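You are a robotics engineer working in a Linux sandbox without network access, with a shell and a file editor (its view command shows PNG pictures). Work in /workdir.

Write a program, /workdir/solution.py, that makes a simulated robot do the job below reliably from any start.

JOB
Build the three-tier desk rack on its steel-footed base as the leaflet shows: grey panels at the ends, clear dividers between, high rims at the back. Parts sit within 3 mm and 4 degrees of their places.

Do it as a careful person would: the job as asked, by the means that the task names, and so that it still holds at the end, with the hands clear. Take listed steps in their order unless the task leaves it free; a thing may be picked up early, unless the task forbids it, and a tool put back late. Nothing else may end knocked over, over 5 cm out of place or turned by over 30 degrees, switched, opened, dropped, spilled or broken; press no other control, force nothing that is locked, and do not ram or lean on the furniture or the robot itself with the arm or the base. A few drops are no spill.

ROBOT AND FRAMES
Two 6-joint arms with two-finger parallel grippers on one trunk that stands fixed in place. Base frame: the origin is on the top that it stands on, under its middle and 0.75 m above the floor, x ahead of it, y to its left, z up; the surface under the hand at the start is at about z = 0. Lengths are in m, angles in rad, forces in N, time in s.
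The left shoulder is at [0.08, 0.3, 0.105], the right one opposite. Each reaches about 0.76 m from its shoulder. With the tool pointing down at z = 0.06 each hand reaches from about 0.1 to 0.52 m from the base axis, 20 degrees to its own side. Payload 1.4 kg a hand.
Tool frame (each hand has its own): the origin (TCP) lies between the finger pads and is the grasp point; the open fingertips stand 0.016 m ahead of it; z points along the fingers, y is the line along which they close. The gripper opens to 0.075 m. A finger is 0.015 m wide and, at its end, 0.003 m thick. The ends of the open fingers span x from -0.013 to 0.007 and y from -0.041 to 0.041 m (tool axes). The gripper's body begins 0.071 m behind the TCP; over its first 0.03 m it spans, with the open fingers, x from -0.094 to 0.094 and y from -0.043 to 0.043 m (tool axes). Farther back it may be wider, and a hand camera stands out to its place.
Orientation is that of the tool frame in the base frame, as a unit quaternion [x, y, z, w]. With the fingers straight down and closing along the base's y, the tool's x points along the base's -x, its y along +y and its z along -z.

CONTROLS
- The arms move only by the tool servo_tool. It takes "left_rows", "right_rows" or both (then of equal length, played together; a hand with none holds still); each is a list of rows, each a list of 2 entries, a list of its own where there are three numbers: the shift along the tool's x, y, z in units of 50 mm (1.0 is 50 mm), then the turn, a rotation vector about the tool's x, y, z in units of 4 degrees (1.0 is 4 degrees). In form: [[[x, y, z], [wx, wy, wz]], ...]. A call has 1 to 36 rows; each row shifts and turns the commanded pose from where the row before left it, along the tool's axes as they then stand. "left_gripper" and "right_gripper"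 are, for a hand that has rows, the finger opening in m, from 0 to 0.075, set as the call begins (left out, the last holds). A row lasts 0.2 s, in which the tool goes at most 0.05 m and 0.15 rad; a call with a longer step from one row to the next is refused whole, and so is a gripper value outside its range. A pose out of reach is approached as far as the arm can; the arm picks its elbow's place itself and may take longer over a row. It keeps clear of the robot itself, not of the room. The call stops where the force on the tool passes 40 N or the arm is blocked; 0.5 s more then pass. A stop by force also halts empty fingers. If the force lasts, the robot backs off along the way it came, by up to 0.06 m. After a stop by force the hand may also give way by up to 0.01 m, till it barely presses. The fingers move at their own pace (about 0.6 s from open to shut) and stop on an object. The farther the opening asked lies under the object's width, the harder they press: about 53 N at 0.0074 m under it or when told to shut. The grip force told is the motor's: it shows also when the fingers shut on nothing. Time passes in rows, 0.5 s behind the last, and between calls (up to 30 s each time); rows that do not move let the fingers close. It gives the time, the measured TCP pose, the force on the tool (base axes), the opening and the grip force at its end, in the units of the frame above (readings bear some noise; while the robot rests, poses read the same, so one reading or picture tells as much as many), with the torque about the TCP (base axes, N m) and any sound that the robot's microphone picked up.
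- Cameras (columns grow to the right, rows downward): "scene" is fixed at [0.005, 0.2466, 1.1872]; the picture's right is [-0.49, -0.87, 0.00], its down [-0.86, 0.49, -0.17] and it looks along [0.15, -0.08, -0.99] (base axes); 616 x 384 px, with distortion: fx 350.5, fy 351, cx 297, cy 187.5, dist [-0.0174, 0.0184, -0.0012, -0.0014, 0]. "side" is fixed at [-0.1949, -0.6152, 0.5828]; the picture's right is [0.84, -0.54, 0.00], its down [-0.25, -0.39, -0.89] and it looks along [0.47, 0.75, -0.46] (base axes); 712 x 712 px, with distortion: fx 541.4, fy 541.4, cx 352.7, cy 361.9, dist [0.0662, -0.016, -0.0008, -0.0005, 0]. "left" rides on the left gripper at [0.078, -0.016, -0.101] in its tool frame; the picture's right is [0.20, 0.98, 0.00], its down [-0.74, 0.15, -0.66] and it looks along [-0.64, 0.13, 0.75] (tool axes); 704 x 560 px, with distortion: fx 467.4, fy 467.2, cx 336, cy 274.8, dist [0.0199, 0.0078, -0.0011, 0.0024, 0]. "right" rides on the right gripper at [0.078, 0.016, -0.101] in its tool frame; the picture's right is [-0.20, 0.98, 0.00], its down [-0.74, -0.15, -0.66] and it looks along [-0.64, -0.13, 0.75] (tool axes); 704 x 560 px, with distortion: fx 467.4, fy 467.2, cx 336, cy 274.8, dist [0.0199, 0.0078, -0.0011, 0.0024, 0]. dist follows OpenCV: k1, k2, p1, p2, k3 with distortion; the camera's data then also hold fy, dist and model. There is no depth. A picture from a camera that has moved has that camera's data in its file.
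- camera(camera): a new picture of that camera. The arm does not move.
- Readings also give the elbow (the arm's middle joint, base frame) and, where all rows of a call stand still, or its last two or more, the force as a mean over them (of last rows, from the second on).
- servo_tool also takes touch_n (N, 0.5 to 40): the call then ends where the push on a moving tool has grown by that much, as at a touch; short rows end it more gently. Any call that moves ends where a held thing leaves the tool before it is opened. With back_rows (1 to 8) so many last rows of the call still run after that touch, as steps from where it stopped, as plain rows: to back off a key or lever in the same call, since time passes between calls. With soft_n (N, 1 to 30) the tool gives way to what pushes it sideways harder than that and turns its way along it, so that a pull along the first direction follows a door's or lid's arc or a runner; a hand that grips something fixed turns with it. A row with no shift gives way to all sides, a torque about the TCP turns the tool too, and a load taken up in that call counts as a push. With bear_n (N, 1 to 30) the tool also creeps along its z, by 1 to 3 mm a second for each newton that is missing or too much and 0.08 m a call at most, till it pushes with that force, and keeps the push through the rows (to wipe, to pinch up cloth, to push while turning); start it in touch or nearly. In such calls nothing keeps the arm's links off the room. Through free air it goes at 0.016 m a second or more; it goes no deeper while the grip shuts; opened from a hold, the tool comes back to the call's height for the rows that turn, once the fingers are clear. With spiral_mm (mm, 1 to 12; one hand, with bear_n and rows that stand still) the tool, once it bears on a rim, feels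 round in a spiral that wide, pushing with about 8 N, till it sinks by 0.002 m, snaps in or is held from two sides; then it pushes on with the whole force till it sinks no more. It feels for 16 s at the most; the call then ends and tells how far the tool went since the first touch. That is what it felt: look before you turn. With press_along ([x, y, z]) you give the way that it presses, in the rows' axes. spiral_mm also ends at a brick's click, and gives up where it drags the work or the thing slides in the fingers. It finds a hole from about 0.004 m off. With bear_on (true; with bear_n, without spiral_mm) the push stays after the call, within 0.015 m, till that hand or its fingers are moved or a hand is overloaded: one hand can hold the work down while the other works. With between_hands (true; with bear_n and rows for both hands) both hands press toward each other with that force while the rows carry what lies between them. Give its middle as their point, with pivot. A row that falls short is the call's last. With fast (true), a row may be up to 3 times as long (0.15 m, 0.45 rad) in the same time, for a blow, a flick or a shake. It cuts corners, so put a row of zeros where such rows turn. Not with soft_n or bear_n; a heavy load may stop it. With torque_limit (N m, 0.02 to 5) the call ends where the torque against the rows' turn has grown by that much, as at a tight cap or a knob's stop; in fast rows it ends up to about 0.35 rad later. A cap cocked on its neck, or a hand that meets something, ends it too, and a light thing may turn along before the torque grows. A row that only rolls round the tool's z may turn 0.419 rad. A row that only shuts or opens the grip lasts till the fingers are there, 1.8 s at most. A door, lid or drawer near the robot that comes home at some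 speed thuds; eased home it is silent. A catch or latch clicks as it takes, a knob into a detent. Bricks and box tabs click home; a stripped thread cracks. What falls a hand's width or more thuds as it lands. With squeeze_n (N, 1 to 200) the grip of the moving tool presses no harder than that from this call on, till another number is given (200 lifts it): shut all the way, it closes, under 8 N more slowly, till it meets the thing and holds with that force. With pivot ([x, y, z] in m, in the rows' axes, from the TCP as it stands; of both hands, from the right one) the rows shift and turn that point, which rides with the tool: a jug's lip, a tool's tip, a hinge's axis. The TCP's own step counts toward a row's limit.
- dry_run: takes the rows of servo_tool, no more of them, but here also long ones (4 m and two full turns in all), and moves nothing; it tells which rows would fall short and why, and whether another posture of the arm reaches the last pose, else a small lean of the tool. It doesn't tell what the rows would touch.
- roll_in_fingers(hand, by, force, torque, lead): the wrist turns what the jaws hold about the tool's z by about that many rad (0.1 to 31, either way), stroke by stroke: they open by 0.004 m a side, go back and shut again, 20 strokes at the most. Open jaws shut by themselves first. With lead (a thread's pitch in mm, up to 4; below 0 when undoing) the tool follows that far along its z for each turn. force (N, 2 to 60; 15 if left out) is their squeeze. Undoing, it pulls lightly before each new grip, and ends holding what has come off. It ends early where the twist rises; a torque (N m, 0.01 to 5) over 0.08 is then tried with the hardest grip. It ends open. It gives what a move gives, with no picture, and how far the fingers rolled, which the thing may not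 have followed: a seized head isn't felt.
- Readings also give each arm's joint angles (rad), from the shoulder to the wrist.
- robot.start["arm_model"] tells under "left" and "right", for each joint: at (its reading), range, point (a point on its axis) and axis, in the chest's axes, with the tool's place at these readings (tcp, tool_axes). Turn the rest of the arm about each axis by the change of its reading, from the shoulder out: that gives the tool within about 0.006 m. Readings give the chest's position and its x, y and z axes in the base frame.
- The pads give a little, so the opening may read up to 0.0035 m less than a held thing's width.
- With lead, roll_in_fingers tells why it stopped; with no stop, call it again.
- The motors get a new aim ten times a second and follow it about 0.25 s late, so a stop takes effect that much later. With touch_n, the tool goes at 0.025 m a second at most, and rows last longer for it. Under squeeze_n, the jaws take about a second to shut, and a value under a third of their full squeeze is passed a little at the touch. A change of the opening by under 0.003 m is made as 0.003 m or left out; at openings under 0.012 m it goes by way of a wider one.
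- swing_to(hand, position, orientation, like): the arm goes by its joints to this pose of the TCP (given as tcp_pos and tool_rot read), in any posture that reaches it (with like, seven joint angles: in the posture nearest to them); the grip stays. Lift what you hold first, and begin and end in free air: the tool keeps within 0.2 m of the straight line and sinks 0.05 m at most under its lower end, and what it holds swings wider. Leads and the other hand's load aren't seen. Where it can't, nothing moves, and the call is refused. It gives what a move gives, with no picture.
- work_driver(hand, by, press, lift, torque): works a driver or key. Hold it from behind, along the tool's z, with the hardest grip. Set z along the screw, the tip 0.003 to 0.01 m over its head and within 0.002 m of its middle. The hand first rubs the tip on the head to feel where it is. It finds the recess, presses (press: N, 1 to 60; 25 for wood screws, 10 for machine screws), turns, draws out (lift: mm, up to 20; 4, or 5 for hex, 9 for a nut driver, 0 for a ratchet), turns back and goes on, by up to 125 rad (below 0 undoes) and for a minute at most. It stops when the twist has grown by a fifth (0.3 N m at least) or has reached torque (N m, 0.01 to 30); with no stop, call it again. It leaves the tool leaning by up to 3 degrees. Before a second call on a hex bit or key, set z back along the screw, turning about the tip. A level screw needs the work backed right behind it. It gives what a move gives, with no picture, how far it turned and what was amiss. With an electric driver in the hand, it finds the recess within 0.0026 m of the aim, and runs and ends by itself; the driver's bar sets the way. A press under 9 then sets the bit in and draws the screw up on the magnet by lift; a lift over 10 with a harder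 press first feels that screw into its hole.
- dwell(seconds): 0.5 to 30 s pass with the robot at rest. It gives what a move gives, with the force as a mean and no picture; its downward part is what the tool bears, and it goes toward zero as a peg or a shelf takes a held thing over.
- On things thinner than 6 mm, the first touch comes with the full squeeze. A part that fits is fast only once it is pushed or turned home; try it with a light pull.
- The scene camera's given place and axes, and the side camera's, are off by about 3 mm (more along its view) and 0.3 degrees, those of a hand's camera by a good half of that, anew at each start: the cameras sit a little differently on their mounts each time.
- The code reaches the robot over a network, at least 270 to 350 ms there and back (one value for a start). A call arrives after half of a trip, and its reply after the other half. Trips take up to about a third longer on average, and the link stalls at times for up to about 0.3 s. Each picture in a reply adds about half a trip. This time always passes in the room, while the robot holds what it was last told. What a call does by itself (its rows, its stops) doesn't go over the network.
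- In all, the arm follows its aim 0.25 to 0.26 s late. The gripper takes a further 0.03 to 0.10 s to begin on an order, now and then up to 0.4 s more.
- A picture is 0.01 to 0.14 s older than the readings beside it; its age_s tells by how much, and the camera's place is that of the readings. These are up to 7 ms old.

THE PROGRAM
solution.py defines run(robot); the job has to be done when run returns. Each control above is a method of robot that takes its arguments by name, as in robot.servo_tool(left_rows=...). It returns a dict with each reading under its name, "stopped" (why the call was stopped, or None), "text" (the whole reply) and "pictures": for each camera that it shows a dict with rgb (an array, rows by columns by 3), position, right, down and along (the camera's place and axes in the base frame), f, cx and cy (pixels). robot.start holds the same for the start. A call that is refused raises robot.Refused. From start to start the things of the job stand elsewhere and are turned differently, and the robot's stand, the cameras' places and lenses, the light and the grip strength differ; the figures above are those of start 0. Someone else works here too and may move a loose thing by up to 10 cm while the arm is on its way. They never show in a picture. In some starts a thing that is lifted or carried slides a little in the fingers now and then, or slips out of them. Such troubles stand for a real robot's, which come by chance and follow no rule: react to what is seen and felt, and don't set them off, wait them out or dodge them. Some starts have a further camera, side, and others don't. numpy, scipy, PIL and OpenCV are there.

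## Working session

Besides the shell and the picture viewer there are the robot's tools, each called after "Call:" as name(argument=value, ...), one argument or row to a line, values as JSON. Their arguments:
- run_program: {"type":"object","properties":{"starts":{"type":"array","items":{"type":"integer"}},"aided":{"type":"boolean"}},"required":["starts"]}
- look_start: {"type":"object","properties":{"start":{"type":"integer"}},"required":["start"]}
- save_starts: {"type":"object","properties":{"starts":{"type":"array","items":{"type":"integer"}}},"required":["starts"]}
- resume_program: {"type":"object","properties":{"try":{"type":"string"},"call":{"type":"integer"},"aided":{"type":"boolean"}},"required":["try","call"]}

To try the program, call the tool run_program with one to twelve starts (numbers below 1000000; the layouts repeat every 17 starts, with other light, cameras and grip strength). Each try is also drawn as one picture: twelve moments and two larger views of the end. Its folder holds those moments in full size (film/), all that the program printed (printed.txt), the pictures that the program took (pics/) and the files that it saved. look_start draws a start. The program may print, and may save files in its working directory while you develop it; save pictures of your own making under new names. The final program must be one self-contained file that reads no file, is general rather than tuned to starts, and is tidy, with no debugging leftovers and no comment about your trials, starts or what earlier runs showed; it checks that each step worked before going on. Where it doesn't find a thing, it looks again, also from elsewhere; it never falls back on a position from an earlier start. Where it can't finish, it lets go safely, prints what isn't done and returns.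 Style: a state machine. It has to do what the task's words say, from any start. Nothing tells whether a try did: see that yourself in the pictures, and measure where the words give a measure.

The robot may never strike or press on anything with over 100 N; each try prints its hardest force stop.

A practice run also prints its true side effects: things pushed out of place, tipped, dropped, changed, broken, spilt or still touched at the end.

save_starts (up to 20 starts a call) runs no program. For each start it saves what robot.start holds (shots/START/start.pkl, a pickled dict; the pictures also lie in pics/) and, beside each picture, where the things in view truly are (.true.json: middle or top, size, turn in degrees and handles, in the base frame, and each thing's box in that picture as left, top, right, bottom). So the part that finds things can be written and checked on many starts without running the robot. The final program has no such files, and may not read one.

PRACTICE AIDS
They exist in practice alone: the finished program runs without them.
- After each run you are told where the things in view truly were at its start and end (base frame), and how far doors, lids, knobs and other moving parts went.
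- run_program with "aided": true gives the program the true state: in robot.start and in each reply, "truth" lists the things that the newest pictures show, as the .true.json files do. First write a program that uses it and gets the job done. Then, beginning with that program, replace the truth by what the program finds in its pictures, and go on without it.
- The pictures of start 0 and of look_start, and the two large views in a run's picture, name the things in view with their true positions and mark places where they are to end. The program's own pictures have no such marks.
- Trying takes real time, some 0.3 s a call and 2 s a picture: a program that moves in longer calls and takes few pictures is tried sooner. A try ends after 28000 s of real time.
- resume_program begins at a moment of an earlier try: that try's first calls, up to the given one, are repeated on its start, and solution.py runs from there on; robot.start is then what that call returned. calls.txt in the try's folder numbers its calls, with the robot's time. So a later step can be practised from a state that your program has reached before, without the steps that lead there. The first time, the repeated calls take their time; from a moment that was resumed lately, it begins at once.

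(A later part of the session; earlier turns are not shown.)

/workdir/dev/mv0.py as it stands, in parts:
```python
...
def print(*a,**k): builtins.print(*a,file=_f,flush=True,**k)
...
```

```bash
cd /workdir && cat dev/dbg.py dev/dbg2.py dev/fake.py dev/replay.py dev/build.sh dev/t24.py dev/t27.py dev/t29.py; ls runs
```

```text
# ======================== development only
import pickle, time, os, builtins
np.set_printoptions(precision=4, suppress=True, linewidth=200)
_log = open("log.txt", "w") if os.path.basename(os.getcwd()) not in ("dev", "workdir") else None
_t0 = time.time()
def log(*a): builtins.print(*a, file=_log, flush=True)
def mmdeg(v): return "[%s | %s]" % (" ".join("%5.1f" % x for x in v[:3] * 1000), " ".join("%5.2f" % x for x in v[3:] / DEG))
class Spy:
    def __init__(s, robot): s.robot, s.start, s.Refused, s.n, s.rec, s.truth, s.time = robot, robot.start, robot.Refused, 0, [], robot.start.get("truth"), 0
    def __getattr__(s, name):
        def call(**k):
            s.n += 1
            r = getattr(s.robot, name)(**k); s.last = r
            if r.get("truth"): s.truth = r["truth"]
            s.time = r.get("time_s", s.time)
            s.rec.append((name, k, {a: b if a != "pictures" else {n: dict(d, rgb=int(d["rgb"].sum())) for n, d in b.items()} for a, b in r.items()}))
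            extra = [l for l in r["text"].split("\n") if name != "camera" and not l.startswith(("time_s", "left_", "right_", "chest", "left joints", "right joints"))]
            if extra: log("   #%d %s |" % (s.n, name), *extra)
            return r
        return call
    def dump(s):
        if _log: pickle.dump((s.start, s.rec), open("rec.pkl", "wb"))
def draw(world, picture, tag):
    eye = world.cameras[picture.name].where()
    im = (np.clip(picture.rgb[:, :, ::-1] / 200., 0, 1) ** .6 * 255).astype(np.uint8)
    im[picture.robot_depth < 9] = im[picture.robot_depth < 9] * [1, .8, .8]
    for thing in world.things:
        o = Outline(picture, *world.staging(eye, [thing]))
        if len(o.points):
            for u, k in zip(o.pixels, o.search(1)[2]): cv2.circle(im, tuple(int(x) for x in u * 16), 9, (0, 255, 0) if k > .4 else (0, 0, 255), -1, cv2.LINE_AA, 4)
    if picture.name in SIDES: im = np.ascontiguousarray(im[::-1, ::-1])
    cv2.putText(im, "%d %s" % (world.robot.n, tag), (5, 18), 0, .6, (0, 255, 255), 2)
    os.makedirs("ov", exist_ok=True); cv2.imwrite("ov/%03d_%s.jpg" % (world.robot.n, picture.name), im, [1, 88])
_fit = World.fit
def fit_logged(self, picture, things, *a, **k):
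    t = time.time(); f = _fit(self, picture, things, *a, **k)
    log("   #%d fit %-5s %-10s x%d score %.2f sup %4.0f/%4.0f d %s %.1fs" % (self.robot.n, picture.name, things[0].name, len(things), f.score, f.support, f.expected, mmdeg(twist(inv(f.guess) @ f.pose)), time.time() - t))
    return f
World.fit = fit_logged
_follow = Arm.follow
def follow_logged(self, path, *a, **k):
    _follow(self, path, *a, **k)
    T = self.tool(path[-1]); W = self.where(); e = twist(inv(T) @ W); e = np.r_[T[:3, :3] @ e[:3], T[:3, :3] @ e[3:]]
    r = self.world.robot.last
    log("   #%d t%.0f %s n%d at %s miss %s dq %s F %s w %.4f" % (self.world.robot.n, self.world.robot.time, self.side[0], len(path), W[:3, 3].round(4), mmdeg(e), ((self.joints() - path[-1]) * 1000).round().astype(int), r[self.side + "_contact_force"], self.width))
Arm.follow = follow_logged
def from_truth(world, truth):
    def pose(t, z): return frame([*t["centre"][:2], z], Z * t["yaw"] * DEG)
    by = lambda n: [t for t in truth if n in t["name"]]
    s = sigmas([1, 1, .3], [.1, .1, .6])
    base = world.add("base", BASE, pose(by("base")[0], FOOT / 1000), sigmas([1, 1, 1], [.1, .1, .6]))
    shelves = [world.add("shelf%d" % i, SHELF, pose(t, 0), s) for i, t in enumerate(by("shelf"))]
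    world.add("leaflet", LEAFLET, pose(by("leaflet")[0], 0), sigmas([3, 3, 2], [.5, .5, .6]))
    c = np.mean([t["centre"] for t in by("grey")], 0)
    holder = world.add("holder", HOLDER, frame([c[0], c[1], 0], -Z * np.pi / 2), s)
    panels = [world.add("panel%d" % i, PANEL, p, sigmas([.7, .7, .3], [.4, .8, .4]), holder) for i, p in enumerate(HOLDER_PLACES)]
    for i, p in enumerate(panels): p.grey = i not in (1, 4)
    return base, shelves, holder, panels
_route = route
def route(arm, start, goal, gaps, low=False):
    t = time.time(); r = _route(arm, start, goal, gaps, low)
    if r is None or len(r) > 2: log("   route %s corners %s gaps %s goal %s %.1fs" % (arm.side, None if r is None else len(r), (gaps(np.array([start, goal])) * 1000).round(), goal.round(2), time.time() - t))
    return r
# hooks on the state machine
_look = Builder.look
def look_logged(self, name, *wanted):
    pic = []; _p = self.world.picture
    self.world.picture = lambda n: pic.append(_p(n)) or pic[0]
    try: r = _look(self, name, *wanted)
    finally: del self.world.picture
    draw(self.world, pic[0], self.now + " " + " ".join(t.name for t in wanted)); m = self.move
    if m and m.thing in wanted:
        if isinstance(m.thing.parent, Arm) or self.now == "check":
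            log("   -> off", mmdeg(twist(inv(m.target()) @ m.thing.where())), "doubt", (self.world.doubt(m.thing, m.support) * 1000).round(1) if m.support else "", "in hand", mmdeg(twist(m.thing.pose @ m.grip)) if self.now != "check" else "")
        else: log("   -> rel", mmdeg(twist(inv(m.thing.where() @ m.grip) @ m.arm.where())), "doubt", (self.world.doubt(m.thing, m.arm) * 1000).round(1))
        if self.world.robot.truth: log("      true", true_off(self))
    return r
Builder.look = look_logged
def true_of(self, thing):
    key = {PANEL: ("panel", "divider"), SHELF: ("shelf",), BASE: ("base",)}[thing.shape]; c = carry(thing.where(), [thing.corners().mean(0)])[0]
    ts = [t for t in self.world.robot.truth if any(k in t["name"] for k in key)]
    t = min(ts, key=lambda t: norm(t["centre"] - c), default=None)
    return t if t and norm(t["centre"] - c) < .04 else None
def true_off(self):
    m = self.move; a = true_of(self, m.thing)
    if not a: return None
    if not m.support or not (isinstance(m.thing.parent, Arm) or self.now == "check"): return a["centre"], a["yaw"], a["tilt"], "est", carry(m.thing.where(), [m.thing.corners().mean(0)])[0]
    b = true_of(self, m.support)
    if not b: return None
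    S = frame(b["centre"], Z * b["yaw"] * DEG) @ frame(-m.support.corners().mean(0)) @ m.place
    return ((carry(inv(S), [a["centre"]])[0] - m.thing.corners().mean(0)) * 1000).round(1), "yaw", round(wrap(a["yaw"] * DEG - heading(S)) / DEG, 1), "tilt", a["tilt"]
def logged_state(name):
    f = getattr(Builder, name)
    def g(self):
        self.now = name; log("== %s  #%d t%.0f real %.0f" % (name, self.world.robot.n, self.world.robot.time, time.time() - _t0))
        try: r = f(self)
        except Trouble as e: log("!! TROUBLE", e); raise
        if name == "choose" and self.move and r == self.approach:
            m = self.move; T = m.target()
            log("#### move %s by %s lean %.0f grip %s q %.2f to %s %.0f on %s" % (m.thing.name, m.arm.side, lean_of(m.grip) / DEG, m.grip[:3, 3].round(3), m.quality, T[:3, 3].round(3), heading(T) / DEG, m.support and m.support.name))
        return r
    g.__name__ = name; setattr(Builder, name, g)
if os.environ.get("AIDED", "1") == "1" and not hasattr(Builder, "survey"):
    def survey(self):
        w = self.world; r = w.robot; seen = {}
        for arm in w.arms.values():
            arm.follow(np.linspace(arm.joints(), [0, -0.25, 1.65, 1.35, 0, 0], 10)[1:], 0); travel(arm, lookout(arm, 1.2 if arm.side == "left" else -.6))
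        for t in r.start["truth"]: seen[t["name"], tuple(t["centre"])] = t
        for name in w.cameras:
            r.camera(camera=name)
            for t in r.truth:
                if not any(k[0] == t["name"] and norm(np.subtract(k[1], t["centre"])) < .01 for k in seen): seen[t["name"], tuple(t["centre"])] = t
        self.base, self.shelves, self.holder, self.panels = from_truth(w, list(seen.values()))
        for arm in w.arms.values():
            for pan in (0.4, -0.5) if arm.side == "left" else (-.6,):
                travel(arm, lookout(arm, pan)); p = w.picture(arm.side); w.see(p, w.things); draw(w, p, "lock")
        return self.choose
    Builder.survey = survey
for _n in "survey choose approach grasp carry align seat release check inspect recover give_up".split():
    if hasattr(Builder, _n): logged_state(_n)
def run(robot):
    spy = Spy(robot)
    try: Builder(spy).work()
    finally: spy.dump(); log("real", time.time() - _t0)
# kinematic stand-in for the robot: catches Python errors and planning failures without the simulator
import pickle,sys,os,json,glob
os.chdir('/workdir/dev')
exec(open('/workdir/solution.py').read())
class F:
    Refused=type('Refused',(Exception,),{})
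    def __init__(s,n):
        s.start=pickle.load(open(f'/workdir/shots/{n}/start.pkl','rb'));th={}
        for f in glob.glob(f'/workdir/shots/{n}/pics/*.true.json'):
            for t in json.load(open(f))['things']: th[(t['name'],tuple(t['centre']))]=t
        s.start['truth']=list(th.values());s.r=dict(s.start,text='time_s');s.rows=0
        s.T={h:frame(s.start[h+'_tcp_pos'],Rotation.from_quat(s.start[h+'_tool_rot']).as_rotvec()) for h in SIDES}
        s.m={h:inv(s.T[h])@camera_pose(s.start['pictures'][h]) for h in SIDES};s.q={h:solve_joints(ROOTS[h],s.T[h]) for h in SIDES}
    def step(s,h):
        c=solve_joints(ROOTS[h],s.T[h]);assert np.minimum(c-LOW,HIGH-c).min()>0,c
        s.q[h]=np.clip(s.q[h],c-PLAY,c+PLAY);q=s.q[h]*READ_SIGN[h];s.r[h+'_joint angles']=[q[0],q[1],0,q[2],q[3],q[4]+np.pi/2,q[5]]
    def servo_tool(s,**k):
        for h in SIDES:
            for a,b in k.get(h+'_rows',[]):
                assert norm(a)<=1 and norm(b)*4*DEG<=.15
                s.T[h]=s.T[h]@frame(np.array(a)*.05,np.array(b)*4*DEG);s.step(h);s.rows+=1;s.r['time_s']+=.2
            if h+'_gripper' in k: s.r[h+'_width']=max(k[h+'_gripper'],.0057)
        s.r['time_s']+=1;return dict(s.r)
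    def swing_to(s,hand,position,orientation): s.T[hand]=frame(position,Rotation.from_quat(orientation).as_rotvec());s.step(hand);return dict(s.r)
    def dry_run(s,**k): return dict(text='time_s',stopped=None)
    def camera(s,camera):
        d=dict(s.start['pictures'][camera]);d['rgb']=d['rgb']*0
        if camera in SIDES: T=tool_pose(ROOTS[camera],s.q[camera])@s.m[camera];d.update(position=T[:3,3],right=T[:3,0],down=T[:3,1],along=T[:3,2])
        return dict(pictures={camera:d},text='time_s',stopped=None)
if __name__=='__main__':
    draw=lambda *a:None
    class Fit:
        def __init__(s,picture,parts,guess,covariance,screens,rng):
            o=Outline(picture,parts,guess,screens);J=o.jacobian();s.pose=s.guess=guess;s.prior=inv(covariance);s.expected=o.weight.sum();s.support=.8*s.expected;s.score=.8*(s.expected>8);s.information=J.T*o.weight@J/8
        def found(s): return s.support>20
    run(F(sys.argv[1]))
# feeds a recorded try back to the current solution.py
import pickle,sys,os,json,glob
os.chdir('/workdir/dev')
exec(open('/workdir/solution.py').read())
class Replay:
    Refused=type('Refused',(Exception,),{})
    def __init__(s,d):
        d=os.path.abspath(d);s.start,s.rec=pickle.load(open(d+'/rec.pkl','rb'));s.i=0
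        s.files=[f for f in sorted(glob.glob(d+'/pics/*.png')) if '/000_' not in f];s.k=0
    def __getattr__(s,name):
        def call(**k):
            if s.i>=len(s.rec): raise SystemExit('recording over')
            n,kk,r=s.rec[s.i];s.i+=1
            assert n==name,(s.i,n,name)
            r=dict(r)
            if r.get('pictures'):
                P={}
                for c,d in r['pictures'].items():
                    rgb=cv2.imread(s.files[s.k])[:,:,::-1];s.k+=1;assert int(rgb.sum())==d['rgb'];P[c]=dict(d,rgb=rgb)
                r['pictures']=P
            return r
        return call
def alltruth(R):
    th={}
    for r in [R.start]+[x[2] for x in R.rec]:
        for t in r.get('truth') or []: th[(t['name'],tuple(t['centre']))]=t
    return list(th.values())
#!/bin/sh
# build.sh extra files...  -> solution.py
cd /workdir; cat src/[a-z]_*.py "$@" > solution.py; python -c "import ast;ast.parse(open('/workdir/solution.py').read())"
from fake import *
for n in range(int(sys.argv[1]),17,2):
    spy=Spy(F(n));w=World(spy);base,shelves,holder,panels=from_truth(w,spy.truth);t=time.time()
    f=lambda T:'(%.2f %.2f %4.0f)'%(*T[:2,3],heading(T)/DEG)
    S=Sites(w,base,shelves,panels);m=S.move(.03);line='%2d %s R%.2f'%(n,f(base.pose),S.rate(m.place[None],S.solids)[0]/1.8)
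    if m: line+=' -> %s %s %.2f'%(f(m.place),m.arm.side[0],m.quality);base.pose=m.place
    line+=' %.0fs |'%(time.time()-t);tray=base
    for tier in (0,1):
        free=[0,1,2]
        while free:
            m=next_panel(w,panels,tray,free,1-tier);k=int(np.argmin(abs(np.array(SLOTS)/1000-m.place[0,3])));free.remove(k);panels.remove(m.thing);m.thing.put(m.place,sigmas(1,1),tray)
            line+=' %s%d %.2f'%(m.arm.side[0],np.round(np.degrees(np.arccos(-m.grip[2,2]))),m.quality)
        for _ in range(3):
            m=next_shelf(w,shelves,tray);m.thing.put(m.place,sigmas(1,1),m.support)
            line+=' [%s%d %.2f%s]'%(m.arm.side[0],np.round(np.degrees(np.arccos(-m.grip[2,2]))),m.quality,('' if m.support else ' stage')+(' gx%d'%(abs(m.grip[0,3])*1000) if abs(m.grip[0,3])>.01 else ''))
            if m.support: tray=m.thing;shelves.remove(tray);break
    print(line,'%.0fs'%(time.time()-t),flush=True)
from replay import *
d=sys.argv[1];lo,hi=int(sys.argv[2]),int(sys.argv[3])
start,rec=pickle.load(open(d+'/rec.pkl','rb'));T={};last={}
for i,(n,k,r) in enumerate(rec):
    if n=='swing_to': T[k['hand']]=frame(k['position'],Rotation.from_quat(k['orientation']).as_rotvec())
    if n=='servo_tool':
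        for h in SIDES:
            if h+'_rows' in k:
                for a,b in k[h+'_rows']: T[h]=T[h]@frame(np.array(a)*.05,np.array(b)*4*DEG)
                aim=solve_joints(ROOTS[h],T[h]);read=(np.array(r[h+'_joint angles'])[[0,1,3,4,5,6]]-[0,0,0,0,np.pi/2,0])*READ_SIGN[h]
                f=lambda v:' '.join('%4d'%np.clip(x,-999,999) for x in np.round(v*1000))
                if lo<=i+1<=hi and h in last: print('%3d %s n%2d q %s | daim %s | dread %s | aim-read %s'%(i+1,h[0],len(k[h+'_rows']),read.round(2),f(aim-last[h][0]),f(read-last[h][1]),f(aim-read)))
                last[h]=aim,read
from replay import *
D={}
for d in sys.argv[1:]:
  start,rec=pickle.load(open(d+'/rec.pkl','rb'));T={};last={}
  for i,(n,k,r) in enumerate(rec):
    if n=='swing_to': T[k['hand']]=frame(k['position'],Rotation.from_quat(k['orientation']).as_rotvec())
    if n=='servo_tool':
        for h in SIDES:
            if h+'_rows' in k:
                qs=[solve_joints(ROOTS[h],T[h])]
                for a,b in k[h+'_rows']:
                    T[h]=T[h]@frame(np.array(a)*.05,np.array(b)*4*DEG)
                    if norm(a)+norm(b)>0: qs.append(solve_joints(ROOTS[h],T[h]))
                aim=qs[-1];read=(np.array(r[h+'_joint angles'])[[0,1,3,4,5,6]]-[0,0,0,0,np.pi/2,0])*READ_SIGN[h]
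                if h in last and len(qs)>1 and abs(r[h+'_width']-.0058)>.0002 and not(len(qs)in(9,10,8) and r[h+'_width']<.01 and abs(qs[-1]-qs[-2]).max()<.03):
                    D.setdefault((d[-7:],h),[]).append(np.c_[aim-read,read-last[h],qs[-1]-qs[-2],weight_torques(ROOTS[h],read,LINK_MASSES),np.full(6,len(qs)),np.full(6,r[h+'_width']<.01)])
                last[h]=read
for key,v in D.items():
    v=np.array(v)
    if len(v)<25: continue
    print(key,len(v))
    for j in range(6):
        e,dr,sp,tau,n,held=v[:,j].T;ok=(abs(dr)>.008)&(np.sign(sp)==np.sign(dr))
        if ok.sum()<12: continue
        s=np.sign(dr);t=abs(tau);fast=np.minimum(abs(sp)/.03,1)*(n>2)
        A=np.c_[s*0+1,s,s*fast]
        if j in(1,2,3): A=np.c_[A,t,s*t]
        c=np.linalg.lstsq(A[ok],e[ok],rcond=None)[0];res=(e-A@c)[ok];c0=np.linalg.lstsq(A[ok,:2],e[ok],rcond=None)[0]
        print('  j%d n%3d tau %5.1f..%4.1f coef %s rms %.1f  (plain %s rms %.1f)'%(j+1,ok.sum(),tau.min(),tau.max(),(c*1000).round(1),res.std()*1000,(c0*1000).round(1),(e-A[:,:2]@c0)[ok].std()*1000))
002_start3
003_start3
004_start9
005_start14
006_start5
007_start9
008_start6
008_start8
009_start35
009_start36
009_start37
009_start39
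009_start41
009_start43
009_start44
009_start45
009_start47
009_start48
009_start50
010_start14
010_start3
010_start5
010_start9
011_start0
011_start14
011_start3
```

```bash
cd /workdir && grep -v " fit " runs/010_start3/log.txt | cut -c1-210 | sed -n 20,110p
```

```text
   -> rel [  0.2  -0.2 -24.1 | -0.17  0.01  0.17] doubt [1.5 1.6 2. ]
      true ([0.295, 0.242, 0.029], 136.0, 0, 'est', array([0.295 , 0.242 , 0.0287]))
   #24 t61 l n3 at [0.2613 0.2074 0.054 ] miss [  0.4   0.5  -0.6 | -0.13  0.05  0.16] dq [ 4  1  1 -3 -2 -2] F [1.0, -1.0, 1.7] w 0.0281
== grasp  #24 t61 real 122
== carry  #25 t63 real 126
   #26 t67 l n12 at [0.2629 0.2065 0.1214] miss [  1.9   0.3  -2.3 |  0.04  0.33  0.12] dq [ 6 11 -1 -4 -2 -4] F [-0.1, -1.4, -9.1] w 0.0059
   -> off [ 24.3 -37.4  67.9 |  1.19  0.29 -10.48] doubt  in hand [  0.3   0.0  -0.8 |  0.36 -0.02 -0.01]
      true ([0.297, 0.241, 0.096], 136.0, 1, 'est', array([0.2966, 0.2416, 0.0965]))
   #28 t71 l n4 at [0.2684 0.1532 0.1237] miss [ -0.6  -2.4  -0.0 | -0.45 -0.25 -0.29] dq [-6 -4  4 -7 -4  1] F [-3.6, 2.6, -9.3] w 0.0059
== seat  #28 t71 real 148
   -> off [ -0.6   3.7  69.0 |  0.20  0.14 -0.38] doubt  in hand [  0.3   0.0  -0.8 |  0.39 -0.02 -0.01]
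      true ([0.295, 0.192, 0.098], 146.0, 0, 'est', array([0.2944, 0.1932, 0.0976]))
   #30 t75 l n6 at [0.2725 0.1544 0.0641] miss [  3.4  -1.2   0.4 | -0.30 -0.79  0.23] dq [  2  -1  -3 -10   3   2] F [-0.4, -1.1, -6.1] w 0.0059
   #31 t76 l n1 at [0.2691 0.1541 0.0633] miss [  0.1  -1.5  -0.4 | -0.01 -0.11 -0.22] dq [-5  2 -1 -3  1  1] F [0.6, 0.6, -5.6] w 0.0059
   #32 t79 l n5 at [0.2707 0.1534 0.0541] miss [  1.6  -2.2   5.4 | -0.46 -0.28  0.01] dq [ -1  -5 -18  14  -4   1] F [0.7, -3.6, 1.0] w 0.0059
== release  #32 t79 real 169
   #33 t80 l n1 at [0.2705 0.1531 0.0537] miss [  0.2  -0.8  -0.6 | -0.17  0.05 -0.00] dq [ 0  2  0 -3 -3  0] F [-0.8, -0.4, 4.1] w 0.0059
   #35 t85 l n12 at [0.2695 0.1539 0.121 ] miss [ -0.7   1.0  -1.7 |  0.05  0.77  0.18] dq [ 5  6  1  4 -7 -3] F [-1.2, -0.2, -2.5] w 0.0277
== check  #35 t85 real 179
   -> off [ -2.3   0.2   0.0 |  0.19 -0.15  0.64] doubt  in hand 
      true ([0.299, 0.196, 0.029], 147.0, 0, 'est', array([0.2978, 0.1952, 0.0286]))
== choose  #36 t85 real 184
#### move panel5 by right lean 30 grip [-0.    -0.017  0.026] q 0.22 to [0.402 0.127 0.069] -33 on base
== approach  #36 t85 real 184
   #37 t92 r n7 at [ 0.2747 -0.185   0.1506] miss [ -1.4   0.4  -0.4 | -0.01  0.21 -0.08] dq [ 4  0  0  4 -1 -6] F [-1.3, 0.5, 1.3] w 0.0279
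   -> rel [-30.1   0.7 -59.8 | -0.60 -0.12 -0.13] doubt [1.7 2.2 1.8]
      true ([0.293, -0.185, 0.055], -90.0, 0, 'est', array([ 0.2932, -0.1854,  0.055 ]))
   #39 t96 r n4 at [ 0.2752 -0.1854  0.117 ] miss [ -1.1  -0.2  -0.0 |  0.06  0.04  0.02] dq [ 1 -4  2  2  1 -1] F [-1.0, 1.1, 1.4] w 0.0279
   -> rel [-17.9  -1.3 -30.9 |  0.06 -0.03  0.03] doubt [1.6 2.1 1.7]
      true ([0.293, -0.185, 0.055], -90.0, 0, 'est', array([ 0.2933, -0.1854,  0.0549]))
   #41 t98 r n2 at [ 0.2765 -0.1861  0.1048] miss [  0.1  -0.8  -0.2 |  0.05 -0.24 -0.34] dq [-1 -4  4 -3 -3 -4] F [0.2, -1.0, 1.9] w 0.0279
   -> rel [-11.7   0.5 -20.1 | -0.08 -0.22 -0.07] doubt [1.6 2.1 1.7]
      true ([0.293, -0.185, 0.055], -90.0, 0, 'est', array([ 0.2934, -0.1854,  0.0549]))
   #43 t101 r n3 at [ 0.2767 -0.1852  0.0815] miss [  0.3   0.1   0.5 |  0.24  0.21 -0.21] dq [-4  2 -4  3  5 -2] F [-0.4, 1.1, 1.9] w 0.0279
== grasp  #43 t101 real 214
== carry  #44 t103 real 217
   #45 t107 r n12 at [ 0.2775 -0.1844  0.1499] miss [  0.3  -0.2  -1.5 |  0.01  0.14 -0.10] dq [-2  2  4 -4  2  0] F [-0.6, -1.6, -3.6] w 0.0051
   -> off [ 80.0 -321.8  52.7 |  0.39  0.89 -57.52] doubt [1.4 2.3 2.8] in hand [  0.9  -0.1   0.0 | -0.45 -0.26  0.04]
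      true (array([  78.6, -323.6,   53.6]), 'yaw', np.float64(-58.0), 'tilt', 1)
   #47 t114 l n13 at [0.2721 0.3346 0.3361] miss [ -2.0  -3.4   1.9 |  0.25 -0.63 -0.48] dq [-10 -13   3  -2   0   2] F [0.9, -1.3, -2.7] w 0.0277
   route right corners 4 gaps [35.  9.] goal [0.88 0.94 0.46 1.23 0.05 0.1 ] 0.2s
   #48 t122 r n31 at [0.3988 0.123  0.138 ] miss [ -0.1   0.7   6.7 |  0.63 -0.55  0.46] dq [  1  -6 -12   4   3   7] F [-5.3, -5.5, -3.3] w 0.0051
== align  #48 t122 real 262
   -> off [ -0.6   9.2  32.8 | -0.30 -0.67  0.71] doubt [0.9 1.8 2.6] in hand [  1.2  -0.1  -0.2 | -0.25  0.16  0.06]
      true (array([-1.4,  7.1, 33.6]), 'yaw', np.float64(1.0), 'tilt', 1)
   #50 t128 l n8 at [0.289  0.1772 0.1521] miss [ -0.2   1.5  -3.7 |  0.20  0.82  0.22] dq [ 5  9  5  2  2 -2] F [-0.4, 0.6, 1.9] w 0.0277
   -> off [ -0.9   8.7  33.5 | -0.18 -0.71  0.60] doubt [0.7 0.7 1. ] in hand [  1.2  -0.1  -0.5 | -0.25  0.08  0.10]
      true (array([-1.4,  7.1, 33.6]), 'yaw', np.float64(1.0), 'tilt', 1)
   #52 t131 r n1 at [0.3935 0.1183 0.1076] miss [ -0.7   4.0 -23.4 | -1.02  1.81  0.26] dq [  2  36  20 -23  13  -4] F [5.2, 7.6, 1.6] w 0.0051
   #53 t132 r n3 at [0.3976 0.1128 0.1294] miss [  3.4  -1.5  -1.6 | -0.40 -0.46 -0.20] dq [-3  5 -3 -2 -9  5] F [6.2, 7.5, 3.2] w 0.0051
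   #54 t134 r n1 at [0.3953 0.1131 0.1263] miss [  1.1  -1.2  -4.7 | -0.57 -0.14 -0.09] dq [  0  -2  21 -13  -8   3] F [7.4, 7.9, 2.6] w 0.0051
   #55 t135 r n1 at [0.3936 0.1145 0.1272] miss [ -0.6   0.2  -3.9 | -0.57 -0.03 -0.02] dq [ 4  3  8 -4 -8  0] F [-2.6, -2.8, -4.2] w 0.0051
   -> off [ -0.4  -0.1  32.6 | -0.40 -0.49  0.18] doubt [0.6 0.9 1.1] in hand [  1.3  -0.1  -0.7 | -0.16  0.16  0.15]
      true (array([-1. , -0.9, 32.6]), 'yaw', np.float64(0.0), 'tilt', 1)
   -> off [ -0.5  -0.1  32.7 | -0.43 -0.49  0.15] doubt [0.5 0.5 0.8] in hand [  1.3  -0.1  -0.7 | -0.17  0.20  0.17]
      true (array([-1.5, -0.1, 32.6]), 'yaw', np.float64(0.0), 'tilt', 1)
   #58 t139 r n2 at [0.394  0.115  0.1145] miss [ -0.2   1.0  -1.2 | -0.14  0.55  0.04] dq [  0  18 -29  19   6  -2] F [7.1, 7.2, 2.6] w 0.0051
   #59 t140 r n1 at [0.3939 0.1149 0.1147] miss [ -0.3   0.8  -1.1 |  0.03  0.38  0.08] dq [  0   9 -12   7   6  -1] F [6.5, 8.6, 2.8] w 0.0051
   #60 t142 r n1 at [0.3946 0.1143 0.1146] miss [  0.4   0.2  -1.1 | -0.15  0.18 -0.08] dq [  0   9 -12   7   0  -1] F [5.2, 6.1, 1.6] w 0.0051
   #61 t143 r n1 at [0.3946 0.1143 0.1146] miss [  0.4   0.2  -1.1 | -0.15  0.18 -0.08] dq [  0   9 -12   7   0  -1] F [5.2, 6.2, 0.0] w 0.0051
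   -> off [  4.4  -0.2  18.5 | -0.34  0.09 -0.47] doubt [0.5 0.7 0.9] in hand [  1.3  -0.0  -0.8 | -0.14  0.24  0.20]
      true (array([ 3.5, -0.4, 17.6]), 'yaw', np.float64(-1.0), 'tilt', 0)
   -> off [  4.4  -0.3  18.7 | -0.35  0.08 -0.48] doubt [0.5 0.5 0.7] in hand [  1.3  -0.0  -0.9 | -0.13  0.25  0.20]
      true (array([ 3.5, -0.4, 18.6]), 'yaw', np.float64(-1.0), 'tilt', 0)
   #64 t147 r n1 at [0.3928 0.1144 0.1183] miss [ -1.5   0.5   2.7 |  0.45 -0.46  0.07] dq [  3 -19  27 -19  -2  -1] F [4.2, 5.4, 1.8] w 0.0051
   #65 t148 r n1 at [0.3899 0.1153 0.1176] miss [ -4.3   1.5   1.9 |  0.68  0.36  0.53] dq [  4 -17  25 -13  14  -1] F [0.7, 1.9, -0.9] w 0.0051
   #66 t150 r n1 at [0.3929 0.114  0.12  ] miss [ -1.3   0.2   4.3 |  0.44 -0.31  0.16] dq [  2 -14  11  -6   1   1] F [-4.3, -3.5, -3.3] w 0.0051
   #67 t151 r n1 at [0.3936 0.1129 0.1257] miss [ -0.7  -1.0  10.1 |  0.42 -0.61 -0.03] dq [  1 -13 -15  15  -4   0] F [-4.6, -4.8, -3.8] w 0.0051
   -> off [  2.4  -0.9  30.8 |  0.72 -0.25 -0.26] doubt [0.5 0.7 0.8] in hand [  1.4  -0.0  -1.0 | -0.11  0.27  0.20]
      true (array([ 1.8, -1.5, 30.6]), 'yaw', np.float64(0.0), 'tilt', 1)
   -> off [  2.4  -1.0  30.9 |  0.70 -0.24 -0.27] doubt [0.5 0.4 0.6] in hand [  1.3  -0.0  -1.0 | -0.12  0.28  0.21]
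      true (array([ 1.8, -1.5, 30.6]), 'yaw', np.float64(0.0), 'tilt', 1)
   #70 t155 r n2 at [0.3955 0.1124 0.1131] miss [  1.3  -1.3  -2.7 | -0.31  0.19 -0.29] dq [-3  5  0  1 -2 -1] F [-0.3, -2.3, 0.0] w 0.0051
   #71 t156 r n1 at [0.3952 0.1122 0.1132] miss [  1.0  -1.5  -2.5 | -0.27  0.14 -0.16] dq [-3  1  7 -3 -1  1] F [4.0, 4.8, 1.2] w 0.0051
   #72 t157 r n1 at [0.3942 0.1133 0.1143] miss [  0.0  -0.4  -1.4 | -0.24 -0.03  0.21] dq [ 0  1  3 -1 -1  5] F [1.6, 1.5, -1.8] w 0.0051
   #73 t158 r n1 at [0.3939 0.1137 0.1171] miss [ -0.3  -0.0   1.3 | -0.06  0.03  0.17] dq [  0   3 -11  10   1   3] F [-0.3, -0.9, -3.1] w 0.0051
   -> off [ -3.5  -0.4  20.1 | -0.30 -0.03  0.57] doubt [0.5 0.6 0.7] in hand [  1.3  -0.0  -1.0 | -0.11  0.30  0.23]
      true (array([-4.6, -0.9, 19.6]), 'yaw', np.float64(0.0), 'tilt', 0)
   -> off [ -3.7  -0.2  20.1 | -0.28 -0.12  0.61] doubt [0.4 0.4 0.6] in hand [  1.3  -0.0  -1.0 | -0.10  0.30  0.21]
      true (array([-4.6, -0.9, 19.6]), 'yaw', np.float64(0.0), 'tilt', 0)
   #76 t163 r n1 at [0.3979 0.1115 0.1129] miss [  3.7  -2.2  -2.9 |  0.03  0.17 -0.57] dq [-8  2  7 -8  2 -3] F [5.4, 6.4, 1.7] w 0.0051
   #77 t164 r n1 at [0.3928 0.1147 0.1126] miss [ -1.4   1.0  -3.1 | -0.18  0.18  0.14] dq [ 3  2  7 -5  0 -1] F [-0.7, 0.4, -3.6] w 0.0051
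   #78 t165 r n1 at [0.393  0.1147 0.1143] miss [ -1.2   1.0  -1.5 | -0.11  0.08  0.17] dq [ 3  2  1 -1  0  0] F [-0.5, 1.0, -3.7] w 0.0051
   #79 t166 r n1 at [0.394  0.1142 0.1146] miss [ -0.2   0.5  -1.1 | -0.06  0.05  0.06] dq [ 1  2  0 -1  0  0] F [0.8, 0.9, -2.8] w 0.0051
   -> off [  3.4  -0.4  18.8 | -0.16 -0.04 -0.39] doubt [0.5 0.6 0.7] in hand [  1.4  -0.0  -1.1 | -0.09  0.31  0.22]
      true (array([ 2.6, -1. , 18.6]), 'yaw', np.float64(-1.0), 'tilt', 0)
   -> off [  3.7  -0.5  19.6 | -0.12 -0.04 -0.41] doubt [0.4 0.4 0.5] in hand [  1.3  -0.0  -1.2 | -0.08  0.30  0.22]
      true (array([ 2.6, -1. , 19.6]), 'yaw', np.float64(-1.0), 'tilt', 0)
== seat  #81 t166 real 399
   #82 t172 r n9 at [0.3955 0.1109 0.1121] miss [  1.2  -2.9  22.3 |  0.99 -1.86 -0.44] dq [ -1 -39 -10  15 -16   1] F [1.6, 1.0, 4.7] w 0.0051
   -> off [  2.8  -1.6  17.6 |  1.48 -1.29 -0.30] doubt [0.5 1.4 1.5] in hand [  1.5  -0.0  -1.3 | -0.07  0.55  0.23]
```

```bash
cd /workdir && cat dev/e7.py; ls runs/009_start35/pics | grep png; cat dev/mont.py; python - <<'E'
import pickle
for n in (35,43):
    s,rec=pickle.load(open(f'/workdir/runs/009_start{n}/rec.pkl','rb'))
    print([(a,k.get('camera') or list(k)[0][:5]) for a,k,r in rec])
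    for c,d in s['pictures'].items(): print(c,d['rgb'].shape,d['position'],d['along'],d['f'])
E
python - <<'E'
import pickle
for n in range(17):
    s=pickle.load(open(f'/workdir/shots/{n}/start.pkl','rb'))
    print(n,[(c,d['rgb'].shape[:2],[round(x,2) for x in d['position']],round(d['f'])) for c,d in s['pictures'].items() if c in('scene','side')])
E
```

```text
LOOKOUT = np.array([0, -0.6, 1.65, 1.35, -0.2, 1.7])
MIRROR = {"left": np.ones(6), "right": np.array([-1, 1, 1, 1, -1, -1])}
def lookout(arm, pan): return (LOOKOUT + [pan, 0, 0, 0, 0, 0]) * MIRROR[arm.side]
def run(robot):
    spy = Spy(robot); world = World(spy)
    try:
        for arm in world.arms.values():
            arm.anchor()
            a = np.array([0, -0.25, 1.65, 1.35, 0, 0])
            arm.follow(np.linspace(arm.joints(), a, 10)[1:], 0)
            for pan in (-0.5, 0.4, 1.2) if arm.side == "left" else (-0.6, 0.3):
                travel(arm, lookout(arm, pan)); world.picture(arm.side)
        for name in world.cameras:
            if name not in SIDES: world.picture(name)
    finally:
        spy.dump(); log("real", time.time() - _t0)
000_left.png
000_right.png
000_scene.png
000_side.png
005_left.png
007_left.png
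010_left.png
015_right.png
017_right.png
018_scene.png
019_side.png
import sys
from PIL import Image, ImageDraw
# usage: mont.py out cols scale rot files...
out=sys.argv[1]; cols=int(sys.argv[2]); sc=float(sys.argv[3]); rot=int(sys.argv[4]); fs=sys.argv[5:]
ims=[]
for f in fs:
    i=Image.open(f).convert('RGB')
    if rot: i=i.rotate(rot,expand=True)
    i=i.resize((int(i.width*sc),int(i.height*sc)),Image.LANCZOS)
    ImageDraw.Draw(i).text((4,4),'/'.join(f.split('/')[-3:]),fill=(255,255,0)); ims.append(i)
w=max(i.width for i in ims);h=max(i.height for i in ims)
W=Image.new('RGB',(w*cols,h*((len(ims)+cols-1)//cols)))
for j,i in enumerate(ims): W.paste(i,((j%cols)*w,(j//cols)*h))
W.save(out)
[('swing_to', 'hand'), ('servo_tool', 'left_'), ('servo_tool', 'left_'), ('camera', 'left'), ('servo_tool', 'left_'), ('camera', 'left'), ('servo_tool', 'left_'), ('camera', 'left'), ('swing_to', 'hand'), ('servo_tool', 'right'), ('servo_tool', 'right'), ('camera', 'right'), ('servo_tool', 'right'), ('camera', 'right'), ('camera', 'scene'), ('camera', 'side')]
scene (384, 616, 3) [-0.1616  0.309   1.1103] [ 0.2647 -0.1499 -0.9526] 372.0
right (560, 704, 3) [ 0.3111 -0.2062  0.2275] [ 0.6343 -0.121  -0.7636] 467.4
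left (560, 704, 3) [0.3217 0.2793 0.22  ] [ 0.6322  0.125  -0.7647] 467.4
side (712, 712, 3) [-1.0127 -0.9962  0.6131] [ 0.6993  0.663  -0.2671] 951.4
[('swing_to', 'hand'), ('servo_tool', 'left_'), ('servo_tool', 'left_'), ('camera', 'left'), ('servo_tool', 'left_'), ('camera', 'left'), ('servo_tool', 'left_'), ('camera', 'left'), ('swing_to', 'hand'), ('servo_tool', 'right'), ('servo_tool', 'right'), ('camera', 'right'), ('servo_tool', 'right'), ('camera', 'right'), ('camera', 'scene'), ('camera', 'side')]
scene (384, 616, 3) [-0.0888 -0.0108  0.6346] [ 0.5669 -0.0861 -0.8193] 253.2
right (560, 704, 3) [ 0.1154 -0.5111  0.2236] [ 0.6386 -0.147  -0.7553] 467.4
left (560, 704, 3) [0.3207 0.2793 0.2204] [ 0.6353  0.125  -0.762 ] 467.4
side (712, 712, 3) [ 0.2905 -0.2679  1.2217] [-0.0712  0.0586 -0.9957] 594.1
0 [('scene', (384, 616), [np.float64(0.0), np.float64(0.25), np.float64(1.19)], 350), ('side', (712, 712), [np.float64(-0.19), np.float64(-0.62), np.float64(0.58)], 541)]
1 [('scene', (384, 616), [np.float64(-0.0), np.float64(0.15), np.float64(1.17)], 511), ('side', (712, 712), [np.float64(-0.71), np.float64(-0.76), np.float64(0.49)], 738)]
2 [('scene', (384, 616), [np.float64(-0.95), np.float64(-1.11), np.float64(1.58)], 520), ('side', (712, 712), [np.float64(-1.23), np.float64(-2.08), np.float64(1.01)], 951)]
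3 [('scene', (384, 616), [np.float64(-0.03), np.float64(0.12), np.float64(1.19)], 485), ('side', (712, 712), [np.float64(-0.67), np.float64(-0.7), np.float64(0.68)], 713)]
4 [('scene', (384, 616), [np.float64(-0.05), np.float64(0.31), np.float64(1.18)], 316), ('side', (712, 712), [np.float64(-1.52), np.float64(-1.86), np.float64(1.24)], 951)]
5 [('scene', (384, 616), [np.float64(0.08), np.float64(0.43), np.float64(1.08)], 353), ('side', (712, 712), [np.float64(-0.41), np.float64(0.68), np.float64(0.57)], 618)]
6 [('scene', (384, 616), [np.float64(0.46), np.float64(0.25), np.float64(1.18)], 434), ('side', (712, 712), [np.float64(-0.1), np.float64(-0.28), np.float64(1.01)], 669)]
7 [('scene', (384, 616), [np.float64(-0.91), np.float64(-0.94), np.float64(0.92)], 520), ('side', (712, 712), [np.float64(-0.44), np.float64(-0.44), np.float64(0.62)], 482)]
8 [('scene', (384, 616), [np.float64(-0.05), np.float64(0.12), np.float64(1.19)], 479), ('side', (712, 712), [np.float64(-0.51), np.float64(0.87), np.float64(0.45)], 598)]
9 [('scene', (384, 616), [np.float64(0.61), np.float64(-0.33), np.float64(1.17)], 473), ('side', (712, 712), [np.float64(-0.99), np.float64(0.66), np.float64(1.14)], 947)]
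10 [('scene', (384, 616), [np.float64(0.27), np.float64(-0.23), np.float64(1.16)], 301), ('side', (712, 712), [np.float64(-1.05), np.float64(-1.33), np.float64(1.52)], 951)]
11 [('scene', (384, 616), [np.float64(0.03), np.float64(0.18), np.float64(1.17)], 513), ('side', (712, 712), [np.float64(-1.11), np.float64(-1.44), np.float64(0.97)], 951)]
12 [('scene', (384, 616), [np.float64(0.37), np.float64(0.3), np.float64(1.16)], 302), ('side', (712, 712), [np.float64(0.04), np.float64(-0.82), np.float64(0.42)], 645)]
13 [('scene', (384, 616), [np.float64(-0.18), np.float64(0.15), np.float64(1.15)], 433), ('side', (712, 712), [np.float64(-0.43), np.float64(-0.63), np.float64(0.51)], 521)]
14 [('scene', (384, 616), [np.float64(0.02), np.float64(-0.2), np.float64(1.2)], 450), ('side', (712, 712), [np.float64(-1.14), np.float64(-1.85), np.float64(0.82)], 951)]
15 [('scene', (384, 616), [np.float64(-0.2), np.float64(0.05), np.float64(1.48)], 520), ('side', (712, 712), [np.float64(-0.36), np.float64(-0.48), np.float64(0.6)], 516)]
16 [('scene', (384, 616), [np.float64(-0.03), np.float64(0.02), np.float64(1.19)], 484), ('side', (712, 712), [np.float64(-0.43), np.float64(-0.92), np.float64(0.55)], 778)]
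```

```bash
cd /workdir && python dev/mont.py /tmp/m.png 6 0.45 0 $(for n in 35 41 43 50; do ls runs/009_start$n/pics/0{05,07,10,15,17,18}*.png 2>/dev/null; done)
```

```text
(no output)
```

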